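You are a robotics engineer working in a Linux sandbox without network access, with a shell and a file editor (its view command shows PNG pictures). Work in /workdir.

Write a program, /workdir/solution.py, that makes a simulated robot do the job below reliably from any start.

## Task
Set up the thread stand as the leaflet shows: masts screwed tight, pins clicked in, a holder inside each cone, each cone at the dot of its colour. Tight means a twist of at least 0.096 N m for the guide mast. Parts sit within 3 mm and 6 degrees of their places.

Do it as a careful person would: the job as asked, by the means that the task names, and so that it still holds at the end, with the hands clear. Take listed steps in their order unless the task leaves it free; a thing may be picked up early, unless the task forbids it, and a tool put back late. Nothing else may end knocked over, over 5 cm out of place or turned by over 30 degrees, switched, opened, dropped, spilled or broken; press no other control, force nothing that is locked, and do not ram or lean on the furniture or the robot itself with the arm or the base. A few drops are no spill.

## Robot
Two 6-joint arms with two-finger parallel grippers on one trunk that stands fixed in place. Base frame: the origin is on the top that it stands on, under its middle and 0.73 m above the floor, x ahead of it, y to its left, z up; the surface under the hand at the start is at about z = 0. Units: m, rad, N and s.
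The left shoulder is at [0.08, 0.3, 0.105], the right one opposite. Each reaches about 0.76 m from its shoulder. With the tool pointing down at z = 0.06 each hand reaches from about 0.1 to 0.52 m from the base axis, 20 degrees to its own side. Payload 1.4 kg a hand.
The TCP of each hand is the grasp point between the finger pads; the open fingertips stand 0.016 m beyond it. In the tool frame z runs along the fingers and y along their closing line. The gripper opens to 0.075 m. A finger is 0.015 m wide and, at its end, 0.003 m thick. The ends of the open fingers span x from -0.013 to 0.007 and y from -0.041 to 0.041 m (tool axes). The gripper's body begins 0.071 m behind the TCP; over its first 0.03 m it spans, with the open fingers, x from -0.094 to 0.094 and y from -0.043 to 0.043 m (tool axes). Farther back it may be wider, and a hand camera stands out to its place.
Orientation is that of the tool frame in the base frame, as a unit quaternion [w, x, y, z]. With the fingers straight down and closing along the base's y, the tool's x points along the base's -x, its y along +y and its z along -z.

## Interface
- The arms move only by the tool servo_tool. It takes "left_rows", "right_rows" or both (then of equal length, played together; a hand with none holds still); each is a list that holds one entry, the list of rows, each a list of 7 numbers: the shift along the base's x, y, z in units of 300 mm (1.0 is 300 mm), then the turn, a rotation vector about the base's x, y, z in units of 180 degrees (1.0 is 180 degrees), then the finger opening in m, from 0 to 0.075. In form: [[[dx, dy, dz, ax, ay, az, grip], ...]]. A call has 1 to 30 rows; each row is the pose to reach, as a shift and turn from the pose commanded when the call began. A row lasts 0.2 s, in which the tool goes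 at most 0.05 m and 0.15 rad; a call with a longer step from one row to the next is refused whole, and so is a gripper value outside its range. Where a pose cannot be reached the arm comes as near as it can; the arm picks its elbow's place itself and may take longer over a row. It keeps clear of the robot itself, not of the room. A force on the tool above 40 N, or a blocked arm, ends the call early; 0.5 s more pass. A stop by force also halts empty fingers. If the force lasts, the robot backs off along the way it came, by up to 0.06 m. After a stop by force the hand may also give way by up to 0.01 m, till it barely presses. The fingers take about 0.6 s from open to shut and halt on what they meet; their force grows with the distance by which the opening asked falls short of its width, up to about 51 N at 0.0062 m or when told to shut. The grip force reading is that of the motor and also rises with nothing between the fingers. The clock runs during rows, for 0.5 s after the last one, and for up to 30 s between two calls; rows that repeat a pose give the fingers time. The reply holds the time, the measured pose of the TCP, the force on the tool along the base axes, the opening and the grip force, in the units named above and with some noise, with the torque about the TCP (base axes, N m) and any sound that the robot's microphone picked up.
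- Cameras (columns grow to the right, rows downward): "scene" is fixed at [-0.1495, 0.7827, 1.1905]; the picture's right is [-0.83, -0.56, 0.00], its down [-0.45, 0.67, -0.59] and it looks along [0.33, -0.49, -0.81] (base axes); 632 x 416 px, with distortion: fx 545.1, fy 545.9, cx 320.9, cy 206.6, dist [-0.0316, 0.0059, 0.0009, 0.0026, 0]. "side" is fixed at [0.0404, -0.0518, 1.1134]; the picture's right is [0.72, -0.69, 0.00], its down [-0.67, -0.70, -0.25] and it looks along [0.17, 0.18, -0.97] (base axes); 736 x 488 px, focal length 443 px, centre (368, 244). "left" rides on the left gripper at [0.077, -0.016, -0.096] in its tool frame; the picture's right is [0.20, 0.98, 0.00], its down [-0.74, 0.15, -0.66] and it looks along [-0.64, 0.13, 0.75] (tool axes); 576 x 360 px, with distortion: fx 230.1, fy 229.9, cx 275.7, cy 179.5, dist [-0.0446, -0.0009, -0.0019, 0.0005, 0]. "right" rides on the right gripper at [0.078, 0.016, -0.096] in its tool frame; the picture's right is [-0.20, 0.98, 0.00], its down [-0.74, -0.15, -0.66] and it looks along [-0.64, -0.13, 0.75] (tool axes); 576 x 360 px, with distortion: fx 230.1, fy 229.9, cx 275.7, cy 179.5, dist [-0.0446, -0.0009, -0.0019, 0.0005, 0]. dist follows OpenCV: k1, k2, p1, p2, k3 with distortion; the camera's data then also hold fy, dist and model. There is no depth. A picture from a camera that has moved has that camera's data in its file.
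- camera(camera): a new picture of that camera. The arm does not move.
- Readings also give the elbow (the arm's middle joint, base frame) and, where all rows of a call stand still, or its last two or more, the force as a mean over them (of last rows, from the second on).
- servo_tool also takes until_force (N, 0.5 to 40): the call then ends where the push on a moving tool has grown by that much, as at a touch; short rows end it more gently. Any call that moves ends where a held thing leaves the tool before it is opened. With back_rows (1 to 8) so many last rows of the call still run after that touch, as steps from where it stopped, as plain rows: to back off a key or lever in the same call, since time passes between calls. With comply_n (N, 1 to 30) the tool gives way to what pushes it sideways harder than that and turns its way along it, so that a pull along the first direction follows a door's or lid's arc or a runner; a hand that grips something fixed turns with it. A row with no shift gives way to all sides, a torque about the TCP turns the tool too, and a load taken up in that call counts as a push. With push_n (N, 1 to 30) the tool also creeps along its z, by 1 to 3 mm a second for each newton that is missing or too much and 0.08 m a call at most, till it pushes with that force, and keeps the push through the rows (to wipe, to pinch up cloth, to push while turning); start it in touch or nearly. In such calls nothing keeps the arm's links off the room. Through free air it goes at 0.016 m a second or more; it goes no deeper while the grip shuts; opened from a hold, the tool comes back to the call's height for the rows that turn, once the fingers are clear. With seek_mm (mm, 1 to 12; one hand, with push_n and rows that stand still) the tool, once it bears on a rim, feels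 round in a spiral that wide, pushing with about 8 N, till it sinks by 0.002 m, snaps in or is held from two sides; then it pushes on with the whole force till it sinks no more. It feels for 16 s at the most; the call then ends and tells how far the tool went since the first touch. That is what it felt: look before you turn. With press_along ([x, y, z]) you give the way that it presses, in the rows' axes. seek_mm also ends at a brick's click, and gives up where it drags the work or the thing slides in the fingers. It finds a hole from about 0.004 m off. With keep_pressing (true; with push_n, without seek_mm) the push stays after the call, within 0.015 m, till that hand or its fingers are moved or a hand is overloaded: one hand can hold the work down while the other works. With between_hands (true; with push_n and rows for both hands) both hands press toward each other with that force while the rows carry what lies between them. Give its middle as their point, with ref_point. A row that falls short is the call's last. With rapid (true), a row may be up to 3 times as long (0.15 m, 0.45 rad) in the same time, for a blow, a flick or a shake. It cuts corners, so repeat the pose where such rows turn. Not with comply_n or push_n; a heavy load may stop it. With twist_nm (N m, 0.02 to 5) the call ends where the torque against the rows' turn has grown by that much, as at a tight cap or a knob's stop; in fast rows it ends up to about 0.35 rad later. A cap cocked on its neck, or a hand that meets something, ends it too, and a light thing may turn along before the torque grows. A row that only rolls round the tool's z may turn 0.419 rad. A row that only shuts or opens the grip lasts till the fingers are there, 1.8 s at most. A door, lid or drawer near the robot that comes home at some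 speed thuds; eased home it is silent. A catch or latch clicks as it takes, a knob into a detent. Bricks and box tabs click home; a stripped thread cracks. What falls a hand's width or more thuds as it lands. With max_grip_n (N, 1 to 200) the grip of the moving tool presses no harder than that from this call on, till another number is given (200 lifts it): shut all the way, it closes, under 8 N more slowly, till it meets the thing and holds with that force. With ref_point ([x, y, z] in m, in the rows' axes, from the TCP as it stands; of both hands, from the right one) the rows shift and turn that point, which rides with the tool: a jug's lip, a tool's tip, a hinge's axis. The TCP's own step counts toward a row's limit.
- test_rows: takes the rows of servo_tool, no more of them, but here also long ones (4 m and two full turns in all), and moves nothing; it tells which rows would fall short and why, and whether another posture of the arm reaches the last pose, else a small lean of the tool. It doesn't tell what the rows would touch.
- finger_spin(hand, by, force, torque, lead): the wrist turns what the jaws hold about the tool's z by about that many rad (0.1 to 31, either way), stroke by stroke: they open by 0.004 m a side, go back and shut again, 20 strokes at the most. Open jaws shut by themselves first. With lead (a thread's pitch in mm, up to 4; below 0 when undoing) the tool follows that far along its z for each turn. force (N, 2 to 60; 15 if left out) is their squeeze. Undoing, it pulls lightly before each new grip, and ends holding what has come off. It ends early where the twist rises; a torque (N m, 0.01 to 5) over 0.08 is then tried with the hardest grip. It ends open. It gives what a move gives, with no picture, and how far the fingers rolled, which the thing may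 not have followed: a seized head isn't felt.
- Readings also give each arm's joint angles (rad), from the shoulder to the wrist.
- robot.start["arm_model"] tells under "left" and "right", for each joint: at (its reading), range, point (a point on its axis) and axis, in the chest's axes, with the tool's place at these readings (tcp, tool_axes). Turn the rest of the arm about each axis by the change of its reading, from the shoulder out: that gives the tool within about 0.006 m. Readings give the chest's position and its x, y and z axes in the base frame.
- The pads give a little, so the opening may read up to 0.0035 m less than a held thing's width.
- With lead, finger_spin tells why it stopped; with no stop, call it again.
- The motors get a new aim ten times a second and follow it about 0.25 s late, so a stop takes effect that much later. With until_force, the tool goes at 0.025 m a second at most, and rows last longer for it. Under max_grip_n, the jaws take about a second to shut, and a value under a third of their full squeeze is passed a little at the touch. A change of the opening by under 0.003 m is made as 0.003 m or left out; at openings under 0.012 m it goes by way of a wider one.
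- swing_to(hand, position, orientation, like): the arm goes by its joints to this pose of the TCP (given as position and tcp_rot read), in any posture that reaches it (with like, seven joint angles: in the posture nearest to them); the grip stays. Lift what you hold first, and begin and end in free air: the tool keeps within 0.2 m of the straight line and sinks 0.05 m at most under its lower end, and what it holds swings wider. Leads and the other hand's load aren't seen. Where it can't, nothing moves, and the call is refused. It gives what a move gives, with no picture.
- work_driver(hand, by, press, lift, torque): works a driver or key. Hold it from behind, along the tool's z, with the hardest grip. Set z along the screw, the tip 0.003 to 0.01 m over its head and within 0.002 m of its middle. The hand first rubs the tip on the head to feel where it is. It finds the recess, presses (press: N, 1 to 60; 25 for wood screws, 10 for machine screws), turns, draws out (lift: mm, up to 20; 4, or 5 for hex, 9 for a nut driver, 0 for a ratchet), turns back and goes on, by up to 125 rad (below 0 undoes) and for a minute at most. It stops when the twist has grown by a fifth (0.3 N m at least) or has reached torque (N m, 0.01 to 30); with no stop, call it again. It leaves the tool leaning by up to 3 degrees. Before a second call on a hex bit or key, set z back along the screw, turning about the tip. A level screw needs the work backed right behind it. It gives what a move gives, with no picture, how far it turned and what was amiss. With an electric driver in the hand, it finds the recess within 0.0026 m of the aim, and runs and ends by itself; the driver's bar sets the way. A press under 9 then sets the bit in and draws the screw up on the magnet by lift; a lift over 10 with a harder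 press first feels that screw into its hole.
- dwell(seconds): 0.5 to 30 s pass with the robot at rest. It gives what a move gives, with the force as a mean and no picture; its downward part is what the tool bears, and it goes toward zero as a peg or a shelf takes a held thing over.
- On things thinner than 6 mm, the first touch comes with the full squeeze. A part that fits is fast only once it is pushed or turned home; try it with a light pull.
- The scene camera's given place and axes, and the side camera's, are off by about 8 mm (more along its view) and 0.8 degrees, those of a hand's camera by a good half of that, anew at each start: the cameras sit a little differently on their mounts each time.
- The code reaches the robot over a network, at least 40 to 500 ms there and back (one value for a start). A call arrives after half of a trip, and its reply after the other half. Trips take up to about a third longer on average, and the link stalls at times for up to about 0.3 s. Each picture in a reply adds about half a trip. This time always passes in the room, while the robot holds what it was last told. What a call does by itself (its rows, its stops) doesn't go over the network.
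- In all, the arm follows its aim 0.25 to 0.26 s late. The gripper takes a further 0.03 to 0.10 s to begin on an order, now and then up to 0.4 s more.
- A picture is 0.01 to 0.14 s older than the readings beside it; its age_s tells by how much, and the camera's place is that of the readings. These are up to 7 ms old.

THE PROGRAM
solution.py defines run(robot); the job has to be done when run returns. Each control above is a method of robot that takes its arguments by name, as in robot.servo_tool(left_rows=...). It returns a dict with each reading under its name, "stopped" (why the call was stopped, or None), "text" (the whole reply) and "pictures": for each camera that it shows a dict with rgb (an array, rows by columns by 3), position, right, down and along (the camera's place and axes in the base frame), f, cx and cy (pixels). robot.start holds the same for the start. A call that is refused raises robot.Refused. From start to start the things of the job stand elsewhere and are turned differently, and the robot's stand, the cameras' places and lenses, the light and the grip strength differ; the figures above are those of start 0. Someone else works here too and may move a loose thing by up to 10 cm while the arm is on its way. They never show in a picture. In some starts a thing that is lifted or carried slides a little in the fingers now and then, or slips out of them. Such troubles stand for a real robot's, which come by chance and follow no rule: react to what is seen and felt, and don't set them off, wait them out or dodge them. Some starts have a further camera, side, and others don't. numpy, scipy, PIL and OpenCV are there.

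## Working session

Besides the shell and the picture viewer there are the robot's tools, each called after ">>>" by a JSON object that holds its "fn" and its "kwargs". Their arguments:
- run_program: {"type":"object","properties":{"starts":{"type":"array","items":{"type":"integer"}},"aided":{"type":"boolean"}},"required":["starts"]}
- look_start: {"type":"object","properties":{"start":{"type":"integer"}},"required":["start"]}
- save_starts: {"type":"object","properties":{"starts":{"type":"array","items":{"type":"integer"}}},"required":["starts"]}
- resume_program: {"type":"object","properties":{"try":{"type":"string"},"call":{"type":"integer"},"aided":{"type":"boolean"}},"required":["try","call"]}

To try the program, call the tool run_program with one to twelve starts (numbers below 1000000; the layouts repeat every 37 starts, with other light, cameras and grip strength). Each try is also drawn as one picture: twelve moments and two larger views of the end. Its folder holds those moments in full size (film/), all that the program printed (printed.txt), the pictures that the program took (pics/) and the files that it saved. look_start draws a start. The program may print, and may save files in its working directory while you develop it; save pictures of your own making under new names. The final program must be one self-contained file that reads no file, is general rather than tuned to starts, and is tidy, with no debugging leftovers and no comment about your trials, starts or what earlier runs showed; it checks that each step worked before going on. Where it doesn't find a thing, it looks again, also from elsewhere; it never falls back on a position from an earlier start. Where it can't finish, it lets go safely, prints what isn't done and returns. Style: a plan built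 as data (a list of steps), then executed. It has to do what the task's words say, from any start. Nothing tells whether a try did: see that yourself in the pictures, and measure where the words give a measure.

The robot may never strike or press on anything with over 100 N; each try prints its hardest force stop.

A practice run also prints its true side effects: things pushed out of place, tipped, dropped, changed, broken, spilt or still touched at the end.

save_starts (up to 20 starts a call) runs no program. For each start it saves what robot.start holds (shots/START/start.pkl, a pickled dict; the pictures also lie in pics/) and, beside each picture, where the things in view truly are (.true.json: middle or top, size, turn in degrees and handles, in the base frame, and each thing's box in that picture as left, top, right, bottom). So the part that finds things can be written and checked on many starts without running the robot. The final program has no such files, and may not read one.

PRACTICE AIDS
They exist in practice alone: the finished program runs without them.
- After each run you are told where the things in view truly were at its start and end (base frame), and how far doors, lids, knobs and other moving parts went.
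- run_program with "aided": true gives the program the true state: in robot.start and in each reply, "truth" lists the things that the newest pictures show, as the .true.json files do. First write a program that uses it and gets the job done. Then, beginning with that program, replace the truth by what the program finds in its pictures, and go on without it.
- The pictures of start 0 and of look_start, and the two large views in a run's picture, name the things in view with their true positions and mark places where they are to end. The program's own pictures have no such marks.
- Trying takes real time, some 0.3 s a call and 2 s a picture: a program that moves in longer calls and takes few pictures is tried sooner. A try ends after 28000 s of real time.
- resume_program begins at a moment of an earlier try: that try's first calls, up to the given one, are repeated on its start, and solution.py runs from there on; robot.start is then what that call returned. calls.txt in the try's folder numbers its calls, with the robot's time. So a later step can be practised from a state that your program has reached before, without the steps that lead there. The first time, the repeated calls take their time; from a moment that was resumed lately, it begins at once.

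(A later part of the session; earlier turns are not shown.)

```bash
cd /workdir && ls && wc -l src/*.py && cat build.sh && ls tmp | head -80
```

```text
build.sh
pics
runs
shots
solution.py
src
start0
tmp
   119 src/a_head.py
    87 src/b_kin.py
   135 src/c_view.py
   488 src/d_model.py
   435 src/e_parts.py
   263 src/f_plan.py
   204 src/g_arm.py
   227 src/h_grasp.py
   147 src/i_look.py
   160 src/j_stock.py
   299 src/k_skills.py
   171 src/l_job.py
  2735 total
#!/bin/bash
# usage: build.sh [extra dev file]
cd /workdir; cat src/[a-z]_*.py > tmp/lib.py; cat tmp/lib.py "$@" | sed -e :a -e '/^\n*$/{$d;N;ba' -e '}' > solution.py
a1.py
a2.py
a3.py
a4.py
a_.py
am.py
b1.py
b2.py
c1.py
c2.py
cal.pkl
cal0.py
cal1.py
cal2.py
cal3.py
cal4.py
cal5.pkl
cfg.txt
dev.py
dry.py
dry2.py
dv.py
e1.py
e10.py
e11.py
e12.py
e13.py
e14.py
e15.py
e2.py
e3.py
e4.py
e5.py
e6.py
e7.py
e8.py
e9.py
ed.py
exp_head.py
fp.py
fr.py
g1.py
g2.py
g3.py
g4.py
hs.py
k.pkl
k1.py
k2.py
k3.py
k4.py
k5.py
k6.py
kin.py
l1.py
l2.py
l3.py
l4.py
lay.py
lg.sh
lib.py
lib_old.py
lq.sh
m.png
m1.png
mont.py
mv.py
o1.py
ortho.py
p0.py
p1.py
p10.py
p2.py
p3.py
p3.sh
p4.py
p5
p5.py
p6.py
p7.py
```

```bash
cd /workdir && cat src/a_head.py src/c_view.py src/f_plan.py
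```

```text
"""Sets up the thread stand: masts, pins, holders, cones and guide bar.

The arms' own readings are a few degrees off, so every picture of a hand's camera is
matched against the base plate, the grid of the mat and the hand's fingertips, and a
filter learns from that where the hands truly are. The parts are found in the same
pictures. The job is a list of steps; each is checked before the next one begins.
Units: m, rad, N.
"""
import contextlib
import copy
import functools
import itertools
from dataclasses import dataclass

import cv2
import numpy as np
from scipy.ndimage import gaussian_filter
from scipy.sparse.csgraph import dijkstra
from scipy.spatial.transform import Rotation

HANDS = {"left": 1, "right": -1}
X, Y, Z = np.eye(3)
MM = 0.001


class Trouble(Exception):
    """An attempt did not work out; the step may be tried again."""


# ---------------------------------------------------------------- geometry

def unit(v):
    return v / np.maximum(np.linalg.norm(v, axis=-1, keepdims=True), 1e-12)


def length(v):
    return np.linalg.norm(v, axis=-1)


def dot(a, b):
    return np.sum(a * b, axis=-1)


def frame(position=(0, 0, 0), rotation=np.eye(3)):
    """A 4 x 4 pose, or a stack of them."""
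    position, rotation = np.asarray(position, float), np.asarray(rotation, float)
    pose = np.zeros(np.broadcast_shapes(position.shape[:-1], rotation.shape[:-2]) + (4, 4))
    pose[..., :3, :3], pose[..., :3, 3], pose[..., 3, 3] = rotation, position, 1
    return pose


def turn(axis, angle):
    """The pose turned by angle about the coordinate axis 0, 1 or 2."""
    pose = frame(np.zeros(np.shape(angle) + (3,)))
    i, j = (axis + 1) % 3, (axis + 2) % 3
    pose[..., i, i] = pose[..., j, j] = np.cos(angle)
    pose[..., j, i] = np.sin(angle)
    pose[..., i, j] = -pose[..., j, i]
    return pose


def inverse(pose):
    back = np.swapaxes(pose[..., :3, :3], -1, -2)
    return frame(-(back @ pose[..., :3, 3:])[..., 0], back)


def carry(pose, points):
    """Points given in the pose's own axes, in the outer frame."""
    return np.asarray(points, float) @ np.swapaxes(pose[..., :3, :3], -1, -2) + (
        pose[..., :3, 3] if np.ndim(points) == 1 else pose[..., None, :3, 3])


def twist(start, end):
    """The shift and the rotation vector that lead from one pose to another."""
    spin = Rotation.from_matrix(end[..., :3, :3] @ np.swapaxes(start[..., :3, :3], -1, -2))
    return np.concatenate([end[..., :3, 3] - start[..., :3, 3], spin.as_rotvec()], -1)


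def nudge(pose, step):
    """The pose shifted by step[:3] and turned about its own origin by step[3:]."""
    step = np.asarray(step, float)
    return frame(pose[..., :3, 3] + step[..., :3],
                 Rotation.from_rotvec(step[..., 3:]).as_matrix() @ pose[..., :3, :3])


def moved(pose, shift):
    return frame(pose[..., :3, 3] + shift, pose[..., :3, :3])


def axis_frame(foot, axis):
    """A pose at foot with its z along axis."""
    axis = unit(np.asarray(axis, float))
    side = unit(np.cross(np.where(abs(axis[..., 2:]) > 0.7, Y, Z), axis))
    return frame(foot, np.stack([side, np.cross(axis, side), axis], -1))


def angle_between(a, b):
    return np.arctan2(length(np.cross(a, b)), dot(a, b))


def lattice(*axes):
    """All combinations of the given values, one to a row."""
    return np.stack(np.meshgrid(*axes, indexing="ij"), -1).reshape(-1, len(axes))


def span(reach, step):
    """Values from -reach to reach, zero among them."""
    count = int(round(reach / step))
    return np.arange(-count, count + 1) * step


def radial(angle):
    return np.stack([np.cos(angle), np.sin(angle), 0 * angle], -1)


def circle(count):
    return radial(np.arange(count) * 2 * np.pi / count)


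# ---------------------------------------------------------------- pictures

def chroma(log_rgb):
    """A colour without its brightness, as a complex number: its angle is the hue."""
    return log_rgb @ np.exp(2j * np.pi * np.arange(3) / 3)


class View:
    """One picture with its lens and the pose of its camera.

    depth tells for each pixel how far the sight is free of the things that are known.
    """

    def __init__(self, picture):
        self.raw = np.asarray(picture["rgb"])[..., :3].astype(np.uint8)
        self.focal = np.array([picture["f"], picture.get("fy", picture["f"])])
        self.centre = np.array([picture["cx"], picture["cy"]])
        self.dist = np.array(picture.get("dist", np.zeros(5)), float)
        u, _, v = np.linalg.svd(np.array([picture["right"], picture["down"], picture["along"]]).T)
        self.pose = frame(picture["position"], u @ v)
        self.depth = np.zeros(self.raw.shape[:2], np.float32)
        self.depth[3:-3, 3:-3] = 9
        self.white = np.percentile(self.raw[::4, ::4].reshape(-1, 3), 95, axis=0)

    @property
    def rgb(self):
        """The colours, scaled so that white is 1."""
        return (self.raw + np.float32(2)) / np.float32(self.white + 2)

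    @property
    def light(self):
        return np.log(self.rgb @ np.full(3, 1 / 3, np.float32))

    @property
    def whiteness(self):
        return cv2.GaussianBlur(np.minimum.reduce(cv2.split(self.rgb)), (0, 0), 0.6)

    @property
    def eye(self):
        return self.pose[:3, 3]

    def project(self, points):
        """Pixels of points; far outside the picture for what the lens does not take in."""
        local = (points - self.eye) @ self.pose[:3, :3]
        depth = np.maximum(local[..., 2], 1e-3)
        x, y = np.clip(local[..., 0] / depth, -2, 2), np.clip(local[..., 1] / depth, -1.5, 1.5)
        k1, k2, p1, p2, k3 = self.dist
        r2 = x * x + y * y
        radial = 1 + np.minimum(r2, 3) * (k1 + np.minimum(r2, 3) * (k2 + np.minimum(r2, 3) * k3))
        bent = np.stack([x * radial + 2 * p1 * x * y + p2 * (r2 + 2 * x * x),
                         y * radial + 2 * p2 * x * y + p1 * (r2 + 2 * y * y)], -1)
        return bent * self.focal + self.centre

    def rays(self, pixels):
        flat = ((np.asarray(pixels, float) - self.centre) / self.focal).reshape(-1, 1, 2)
        flat = cv2.undistortPoints(flat, np.eye(3), self.dist)[:, 0]
        return unit(np.c_[flat, np.ones(len(flat))] @ self.pose[:3, :3].T)

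    def on_level(self, pixels, z):
        """Where the rays of pixels meet the level z."""
        rays = self.rays(pixels)
        return self.eye + rays * ((z - self.eye[2]) / np.minimum(rays[:, 2:], -0.02))

    def gradient(self, points, normals):
        """Pixels that each point moves along its normal in the picture, per metre in space."""
        return np.stack([dot(self.project(points + 1e-5 * step) - self.project(points - 1e-5 * step), normals)
                         for step in (X, Y, Z)], -1) / 2e-5

    def across(self, points, along, toward):
        """Pixels of points on lines, and the lines' normals in the picture on the side of toward."""
        pixels = self.project(points)
        tangents = unit(self.project(points + 1e-4 * along) - pixels)
        normals = tangents[..., ::-1] * [-1, 1]
        side = np.sign(dot(self.project(points + 1e-4 * toward) - pixels, normals))
        return pixels, normals * side[..., None]

    def sees(self, points):
        return sample(self.depth, self.project(points), cv2.INTER_NEAREST) > length(points - self.eye)

    def hide_hull(self, corners, grow):
        """Leave out the pixels of a convex body close to the camera."""
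        hull = cv2.convexHull(np.round(self.project(corners)).astype(np.int32))
        cv2.fillConvexPoly(self.depth, hull, 0)
        cv2.polylines(self.depth, [hull], True, 0, 2 * grow + 1)

    def hide_behind(self, spheres):
        """Leave out what lies behind these spheres."""
        ahead = (spheres[:, :3] - self.eye) @ self.pose[:3, 2]
        spheres, ahead = spheres[ahead > 2 * spheres[:, 3]], ahead[ahead > 2 * spheres[:, 3]]
        ends, depth = length(spheres[:, :3] - self.eye) + 2 * spheres[:, 3], np.full_like(self.depth, 9)
        pixels, sizes = self.project(spheres[:, :3]), self.focal[0] * spheres[:, 3] / ahead
        for i in np.argsort(-ends):
            cv2.circle(depth, np.round(pixels[i]).astype(int).tolist(), int(sizes[i]), ends[i], -1)
        self.depth = np.minimum(self.depth, depth)


def sample(image, pixels, how=cv2.INTER_LINEAR):
    """The image at any array of pixels, interpolated; zero outside it."""
    pixels = np.asarray(pixels, np.float32)
    count, width = pixels.size // 2, 1024
    rows = np.zeros(((count // width + 1) * width, 2), np.float32)
    rows[:count] = pixels.reshape(-1, 2)
    values = cv2.remap(image, rows.reshape(-1, width, 2), None, how)
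    return values.reshape((-1,) + image.shape[2:])[:count].reshape(pixels.shape[:-1] + image.shape[2:])


def profiles(image, pixels, normals, reach, smear=0.0):
    """The image along each normal in quarter pixels, averaged sideways by smear pixels."""
    steps = span(reach, 0.25)[:, None, None] * normals[:, None, None]
    sideways = span(smear, 1.5)[:, None] * (normals[:, ::-1] * [-1, 1])[:, None, None]
    return sample(image, pixels[:, None, None] + steps + sideways).mean(2)


def peaks(response):
    """The offset in pixels and the height of the strongest peak in each profile."""
    offsets = (np.arange(response.shape[1]) - response.shape[1] // 2) * 0.25
    best, height = response.argmax(1), response.max(1)
    weight = np.clip(response - 0.5 * height[:, None], 0, None) * (abs(offsets - offsets[best, None]) < 2)
    inside = (best > 0) & (best < len(offsets) - 1)
    return weight @ offsets / (weight.sum(1) + 1e-9), height * inside


def find_edges(image, pixels, normals, reach):
    """The steps from bright to dark along the normals: offsets and heights."""
    values = profiles(image, pixels, normals, reach + 0.5)
    return peaks(values[:, :-4] - values[:, 4:])


def find_ridges(image, pixels, normals, reach):
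    """The thin bright lines across the normals: offsets and heights."""
    values = profiles(image, pixels, normals, reach + 2, smear=3)
    before, middle, after = values[:, :-16], values[:, 8:-8], values[:, 16:]
    return peaks(middle - (before + after) / 2 - abs(before - after) / 4)


# ---------------------------------------------------------------- keeping clear

def finger_spheres():
    rows = []
    for z in np.array([14.5, 8, 0, -9, -19, -30, -42, -55]) * MM:
        front, back, thick = (np.interp(-z, -FINGER[:, 0], column) for column in FINGER.T[1:])
        radius = thick / 2
        rows.append(beads([front - radius, radius, z], [back + 0.6 * radius, radius, z], radius, 1.6 * radius + 3 * MM))
    return np.concatenate(rows)


def part_spheres(shape):
    if shape is BAR:
        return rod_beads(shape.rods())
    spheres = []
    for low, high, wide, narrow in shape.frusta:
        if wide < 9 * MM:
            spheres.append(beads(Z * (low + wide), Z * (high - wide), wide, 9 * MM))
            continue
        for z in np.linspace(low + 4 * MM, high - 4 * MM, int((high - low) / 0.022) + 2):
            spheres.append(np.c_[circle(8) * (shape.radius(z) - 3 * MM) + Z * z, np.full(8, 4 * MM)])
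    return np.concatenate(spheres)


FINGER_SPHERES = finger_spheres()
PALM_SPHERES = np.concatenate([beads([-0.081, y, -0.075], [-0.008, y, -0.075], 0.016, 0.025) for y in span(0.031, 0.031)]
                              + [beads([-0.044, 0, -0.11], [-0.044, 0, -0.17], 0.033)])
# The links as rods: the frame that carries them, their ends and their radius.
LINK_RODS = ((1, 0.1 * Z, UPPER_ARM * Z, 0.046), (2, FOREARM * Z, FOREARM, 0.04), (2, -0.022 * Y, 0.022 * Y, 0.044),
             (3, -0.022 * Y, 0.022 * Y, 0.04), (3, 0 * Z, -WRIST * Z, 0.045), (4, 0 * X, 0.055 * X, 0.036))


def hand_spheres(hand, opening):
    finger = FINGER_SPHERES + [0, opening / 2, 0, 0]
    lens = np.array([0.086, -0.018 * HANDS[hand], -0.11])
    return np.concatenate([finger, finger * [1, -1, 1, 1], PALM_SPHERES, [[*lens, 0.022]],
                           beads([-0.01, 0, -0.125], lens + [-0.02, 0, -0.008], 0.014, 0.02)])


def arm_rods(frames):
    """An arm with its hand as rods, with room to spare."""
    hand = ((6, [-0.044, 0, -0.19], [-0.044, 0, -0.06], 0.07), (6, [-0.02, 0, -0.06], [-0.01, 0, 0.016], 0.055),
            (6, [0, 0, -0.115], [0.1, 0, -0.115], 0.035))
    rods = []
    for link, start, end, radius in LINK_RODS + hand:
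        start, end = carry(frames[link], start), carry(frames[link], end)
        cap = unit(end - start) * radius * (link < 6)
        rods.append([*(start - cap), *(end + cap), radius + 5 * MM, radius + 5 * MM])
    return rods


def box(pose, low, high):
    """A box as its middle's pose and its half size."""
    low, high = np.asarray(low, float), np.asarray(high, float)
    return pose @ frame((low + high) / 2), (high - low) / 2


class Obstacles:
    """Rods (two ends, two radii) and boxes."""

    def __init__(self, rods, boxes):
        rods = np.array(rods, np.float32)
        self.start, self.size = rods[:, :3], length(rods[:, 3:6] - rods[:, :3])
        self.way, self.wide, self.taper = unit(rods[:, 3:6] - rods[:, :3]), rods[:, 6], rods[:, 7] - rods[:, 6]
        into = inverse(np.array([pose for pose, _ in boxes])).astype(np.float32)
        self.box_axes = np.transpose(into[:, :3, :3], (1, 0, 2)).reshape(-1, 3)
        self.box_shift = into[:, :3, 3].T.reshape(-1, 1)
        self.box_half = np.array([half for _, half in boxes], np.float32).T.reshape(-1, 1)

    def distance(self, points):
        flat = points.reshape(-1, 3).astype(np.float32).T
        along = self.way @ flat - dot(self.start, self.way)[:, None]
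        square = (flat * flat).sum(0) - 2 * self.start @ flat + dot(self.start, self.start)[:, None]
        near = np.clip(along, 0, self.size[:, None])
        aside = np.sqrt(np.maximum(square - along * along, 0)) - self.wide[:, None] - near * (self.taper / self.size)[:, None]
        rods = (np.maximum(aside, 0) ** 2 + (along - near) ** 2).min(0)
        outside = np.maximum(abs(self.box_axes @ flat + self.box_shift) - self.box_half, 0) ** 2
        boxes = outside.reshape(3, -1, flat.shape[1]).sum(0).min(0)
        return np.sqrt(np.minimum(rods, boxes)).reshape(points.shape[:-1])


def trunk():
    """The fixed parts of the robot, and the room that it keeps round the feet of its arms."""
    feet = [arm_root(hand) * [1, 1, 0] for hand in HANDS]
    rods = [[0, 0, 0, 0, 0, 0.048, 0.052, 0.052], [0, 0, 0, 0, 0, 0.1, 0.033, 0.033], [0, 0, 0.1, -0.162, 0, 0.555, 0.02, 0.02],
            *([*foot, *(foot + 0.115 * Z), 0.061, 0.061] for foot in feet)]
    return Obstacles(rods, [box(frame(foot), [-0.042, -0.103, 0], [0.042, 0.103, 0.056]) for foot in feet])


class Room:
    """The room that one arm has, with its fingers so far open and perhaps a part in them.

    The hand is to stay above the level lid.
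    """

    def __init__(self, arm, obstacles, opening, shape=None, in_hand=None, lid=-1.0):
        self.arm, self.obstacles, self.trunk, self.lid = arm, obstacles, trunk(), lid
        spheres = hand_spheres(arm.hand, opening)
        spheres[2 * len(FINGER_SPHERES):, 3] += 3 * MM
        if shape is not None:
            held = part_spheres(shape)
            spheres = np.r_[spheres, np.c_[carry(in_hand, held[:, :3]), held[:, 3]]]
        arm_bodies = [(link, beads(start, end, radius)) for link, start, end, radius in LINK_RODS]
        self.bodies = arm_bodies + [(6, spheres)]
        self.outer_bodies = arm_bodies[4:] + [(6, hand_spheres(arm.hand, OPEN))]

    @staticmethod
    def spheres(bodies, frames):
        return (np.concatenate([carry(frames[:, link], spheres[:, :3]) for link, spheres in bodies], 1),
                np.concatenate([spheres[:, 3] for _, spheres in bodies]))

    def own_gaps(self, postures):
        """The gaps to the robot itself, which goes by what its motors count."""
        frames = links(self.arm.hand, self.arm.counted(postures))
        points, radii = self.spheres(self.outer_bodies, frames)
        upper = carry(inverse(frames[:, 1]), points)
        upper[..., 2] -= np.clip(upper[..., 2], 0, UPPER_ARM)
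        return (np.minimum(self.trunk.distance(points), length(upper) - 0.035) - radii).min(1)

    def gaps(self, postures):
        """For each posture: the least gap between the arm and anything else, and its height over the lid."""
        gaps = [np.zeros((0, 2))]
        for first in range(0, len(postures), 48):
            batch = postures[first:first + 48]
            points, radii = self.spheres(self.bodies, self.arm.locator.links(self.arm.hand, batch))
            over = (points[..., 2] - radii)[:, len(self.bodies[0][1]):].min(1) - self.lid
            gaps.append(np.c_[np.minimum((self.obstacles.distance(points) - radii).min(1), self.own_gaps(batch) - 2 * MM), over])
        return np.concatenate(gaps)

    def clearance(self, postures):
        return self.gaps(postures).min(1)

    def route(self, start, goal):
        """Postures that lead from start to goal: amply clear if that can be, or else first up and last down."""
        corners = self.connect(start, goal, 0.015)
        if len(corners):
            return corners
        out, into = self.way_up(start), self.way_up(goal)[::-1]
        for margin in (0.015, 0.006):
            corners = self.connect(out[-1], into[0], margin)
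            if len(corners):
                return np.r_[out[:-1], corners, into[1:]]
        raise Trouble(f"the {self.arm.hand} arm finds no free way")

    def way_up(self, posture):
        """Postures on the straight way that takes the hand highest from here without bringing it nearer to anything."""
        arm, ways = self.arm, unit(Z + np.r_[[0 * Z], 0.4 * circle(8), circle(8)])
        paths = np.nan_to_num(arm.solve(moved(arm.tool_at(posture), ways[:, None] * np.arange(9)[:, None] * 0.0125)), nan=9)
        gaps = self.gaps(paths.reshape(-1, 6))[:, 0].reshape(len(ways), -1)
        usable = (arm.room(paths) > min(0.02, arm.room(posture) - 0.01)) & (gaps > min(6 * MM, gaps[0, 0] - 1.5 * MM))
        usable[:, 1:] &= abs(np.diff(paths, axis=1)).max(2) < 0.3
        counts = np.maximum(np.cumprod(usable, 1).sum(1), 1)
        best = np.argmax(ways[:, 2] * counts)
        return paths[best, :counts[best]]

    def connect(self, start, goal, margin):
        """The corners of a way that keeps the margin, or none. Near both ends less will do."""
        ends = np.array([start, goal])
        least = self.gaps(ends) - [2 * MM, 0.02]

        def clear(postures):
            near = least + np.array([5, 9]) * margin * abs(postures[:, None] - ends).max(2)[..., None]
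            return (self.gaps(postures) >= np.minimum([margin, 0], near.min(1))).all(1)

        def leg(a, b):
            return np.linspace(a, b, int(length((b - a) * JOINT_SWEEP) / 0.012) + 2)

        if clear(leg(start, goal)).all():
            return ends
        chance = np.random.default_rng(0)
        for scatter in (0.15, 0.3, 0.5):
            share = np.clip(chance.uniform(-0.4, 1.4, (260, 1)), 0, 1)
            nodes = start + share * (goal - start) + chance.normal(size=(260, 6)) * scatter * [0.7, 1, 1, 1.3, 1, 1.3]
            nodes -= chance.uniform(0, 2 * scatter, (260, 1)) * [0, 1, 0, 0, 0, 0]
            nodes = nodes[self.arm.room(nodes) > 0.03]
            nodes = np.r_[ends, nodes[clear(nodes)][:70]]
            costs = length((nodes[:, None] - nodes) * JOINT_SWEEP) + 0.03
            checked = set()
            for _ in range(400):
                total, before = dijkstra(costs, indices=0, return_predecessors=True)
                if np.isinf(total[1]):
                    break
                chain = [1]
                while chain[0]:
                    chain.insert(0, before[chain[0]])
                for a, b in zip(chain, chain[1:]):
                    if (a, b) not in checked and not clear(leg(nodes[a], nodes[b])).all():
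                        costs[a, b] = costs[b, a] = 0
                        break
                    checked.add((a, b))
                else:
                    return nodes[chain]
        return []


JOINT_SWEEP = np.array([0.45, 0.45, 0.4, 0.27, 0.22, 0.12])


def eased(corners, pace=0.045):
    """Rows along a route that start and end gently, and slow down at its corners."""
    rows = []
    for a, b in zip(corners, corners[1:]):
        count = int(max(length((b - a) * JOINT_SWEEP) / pace, abs(b - a).max() / 0.12) * 1.25) + 2
        part = np.arange(1, count + 1) / count
        rows.append(a + (b - a) * (part + part * part * (3 - 2 * part))[:, None] / 2)
    return np.concatenate(rows)


STUD_HEIGHT = 0.014
# Levels are known better than places, so the hands may come this much nearer to what is under them.
GRAZE = 2.5 * MM
# Reckoned from the mat: the walls, and the leaflet, which may stand anywhere along the mat's far side.
WALLS = [([0.38, -2, 0], [1, 2, 2]), ([-2, -1, 0], [2, -0.65, 2])]
LEAFLET, LEAFLET_HALF = frame([0.19, 0, 0]) @ turn(1, 0.2), 0.21
LEAFLET_LINE, LEAFLET_SHIFTS = span(0.36, 6 * MM), span(0.12, 6 * MM)


class World:
    """What stands on the table, as far as it is known. Until the mat is found, the hands keep within bounds."""

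    def __init__(self, locator, arms):
        self.locator, self.arms = locator, arms
        self.parts, self.fittings = [], []
        self.mat_known, self.leaflet_votes = False, 0 * LEAFLET_LINE
        right = min(-0.46, arms["right"].tool[1, 3] - 0.13)
        self.bounds = [box(np.eye(4), [0.47, -2, 0], [1, 2, 2]), box(np.eye(4), [-2, -1, 0], [2, right, 2])]

    def note_leaflet(self, view):
        """Note where the picture shows the leaflet's white, and where the table's wood instead."""
        points = carry(self.locator.mat @ LEAFLET, np.outer(LEAFLET_LINE, Y) + 0.015 * Z)
        colours = np.log(sample(view.rgb, view.project(points)) + 1e-3)
        plain = view.sees(points) & (length(points - view.eye) < 0.45) & (colours.mean(1) > -1)
        white, wood = abs(chroma(colours)) < 0.15, abs(chroma(colours) / WOOD - 1.2) < 0.5
        self.leaflet_votes = np.clip(self.leaflet_votes + plain * (1.0 * white - wood), -2, 2)

    def leaflet(self):
        """The room that the leaflet may take up, by all that has been seen of it."""
        scores = (abs(LEAFLET_LINE - LEAFLET_SHIFTS[:, None]) < LEAFLET_HALF) @ np.sign(self.leaflet_votes)
        shifts, half = LEAFLET_SHIFTS[scores > scores.max() - 1.5], LEAFLET_HALF + 6 * MM
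        return box(self.locator.mat @ LEAFLET, [0, shifts[0] - half, -0.1], [0.3, shifts[-1] + half, 0.3])

    def rods(self, hand, without=(), parked=False):
        locator = self.locator
        rods = [[*stud, *(stud + Z * STUD_HEIGHT), 4 * MM, 4 * MM] for stud in carry(locator.plate, STUDS)]
        rods += [[*(arm_root(side) * [1, 1, 0]), *arm_root(side), 0.04, 0.04] for side in HANDS]
        rods += [[0, 0, 0, 0, 0, 0.05, 0.048, 0.048], [0, 0, 0.1, -0.162, 0, 0.555, 0.02, 0.02]]
        for other in self.arms.values():
            if other.hand != hand:
                rods += arm_rods(locator.links(other.hand, other.rest if parked else other.joints))
        return np.array(rods + self.fittings + [rod for part in self.parts if part not in without for rod in part.rods()])

    def obstacles(self, hand, without=(), parked=False):
        mat, plate = self.locator.mat, self.locator.plate
        boxes = [box(np.eye(4), [-2, -2, -1], [2, 2, -GRAZE])]
        boxes += [box(frame(arm_root(side) * [1, 1, 0]), [-0.041, -0.102, -0.1], [0.041, 0.102, 0.02]) for side in HANDS]
        if self.mat_known:
            boxes += [box(pose, np.r_[-half, -0.1], np.r_[half, -GRAZE]) for pose, half in ((mat, MAT_HALF), (plate, PLATE_HALF))]
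            boxes += [self.leaflet()] + [box(mat, low, high) for low, high in WALLS]
        else:
            boxes += self.bounds
        return Obstacles(self.rods(hand, without, parked), boxes)
```

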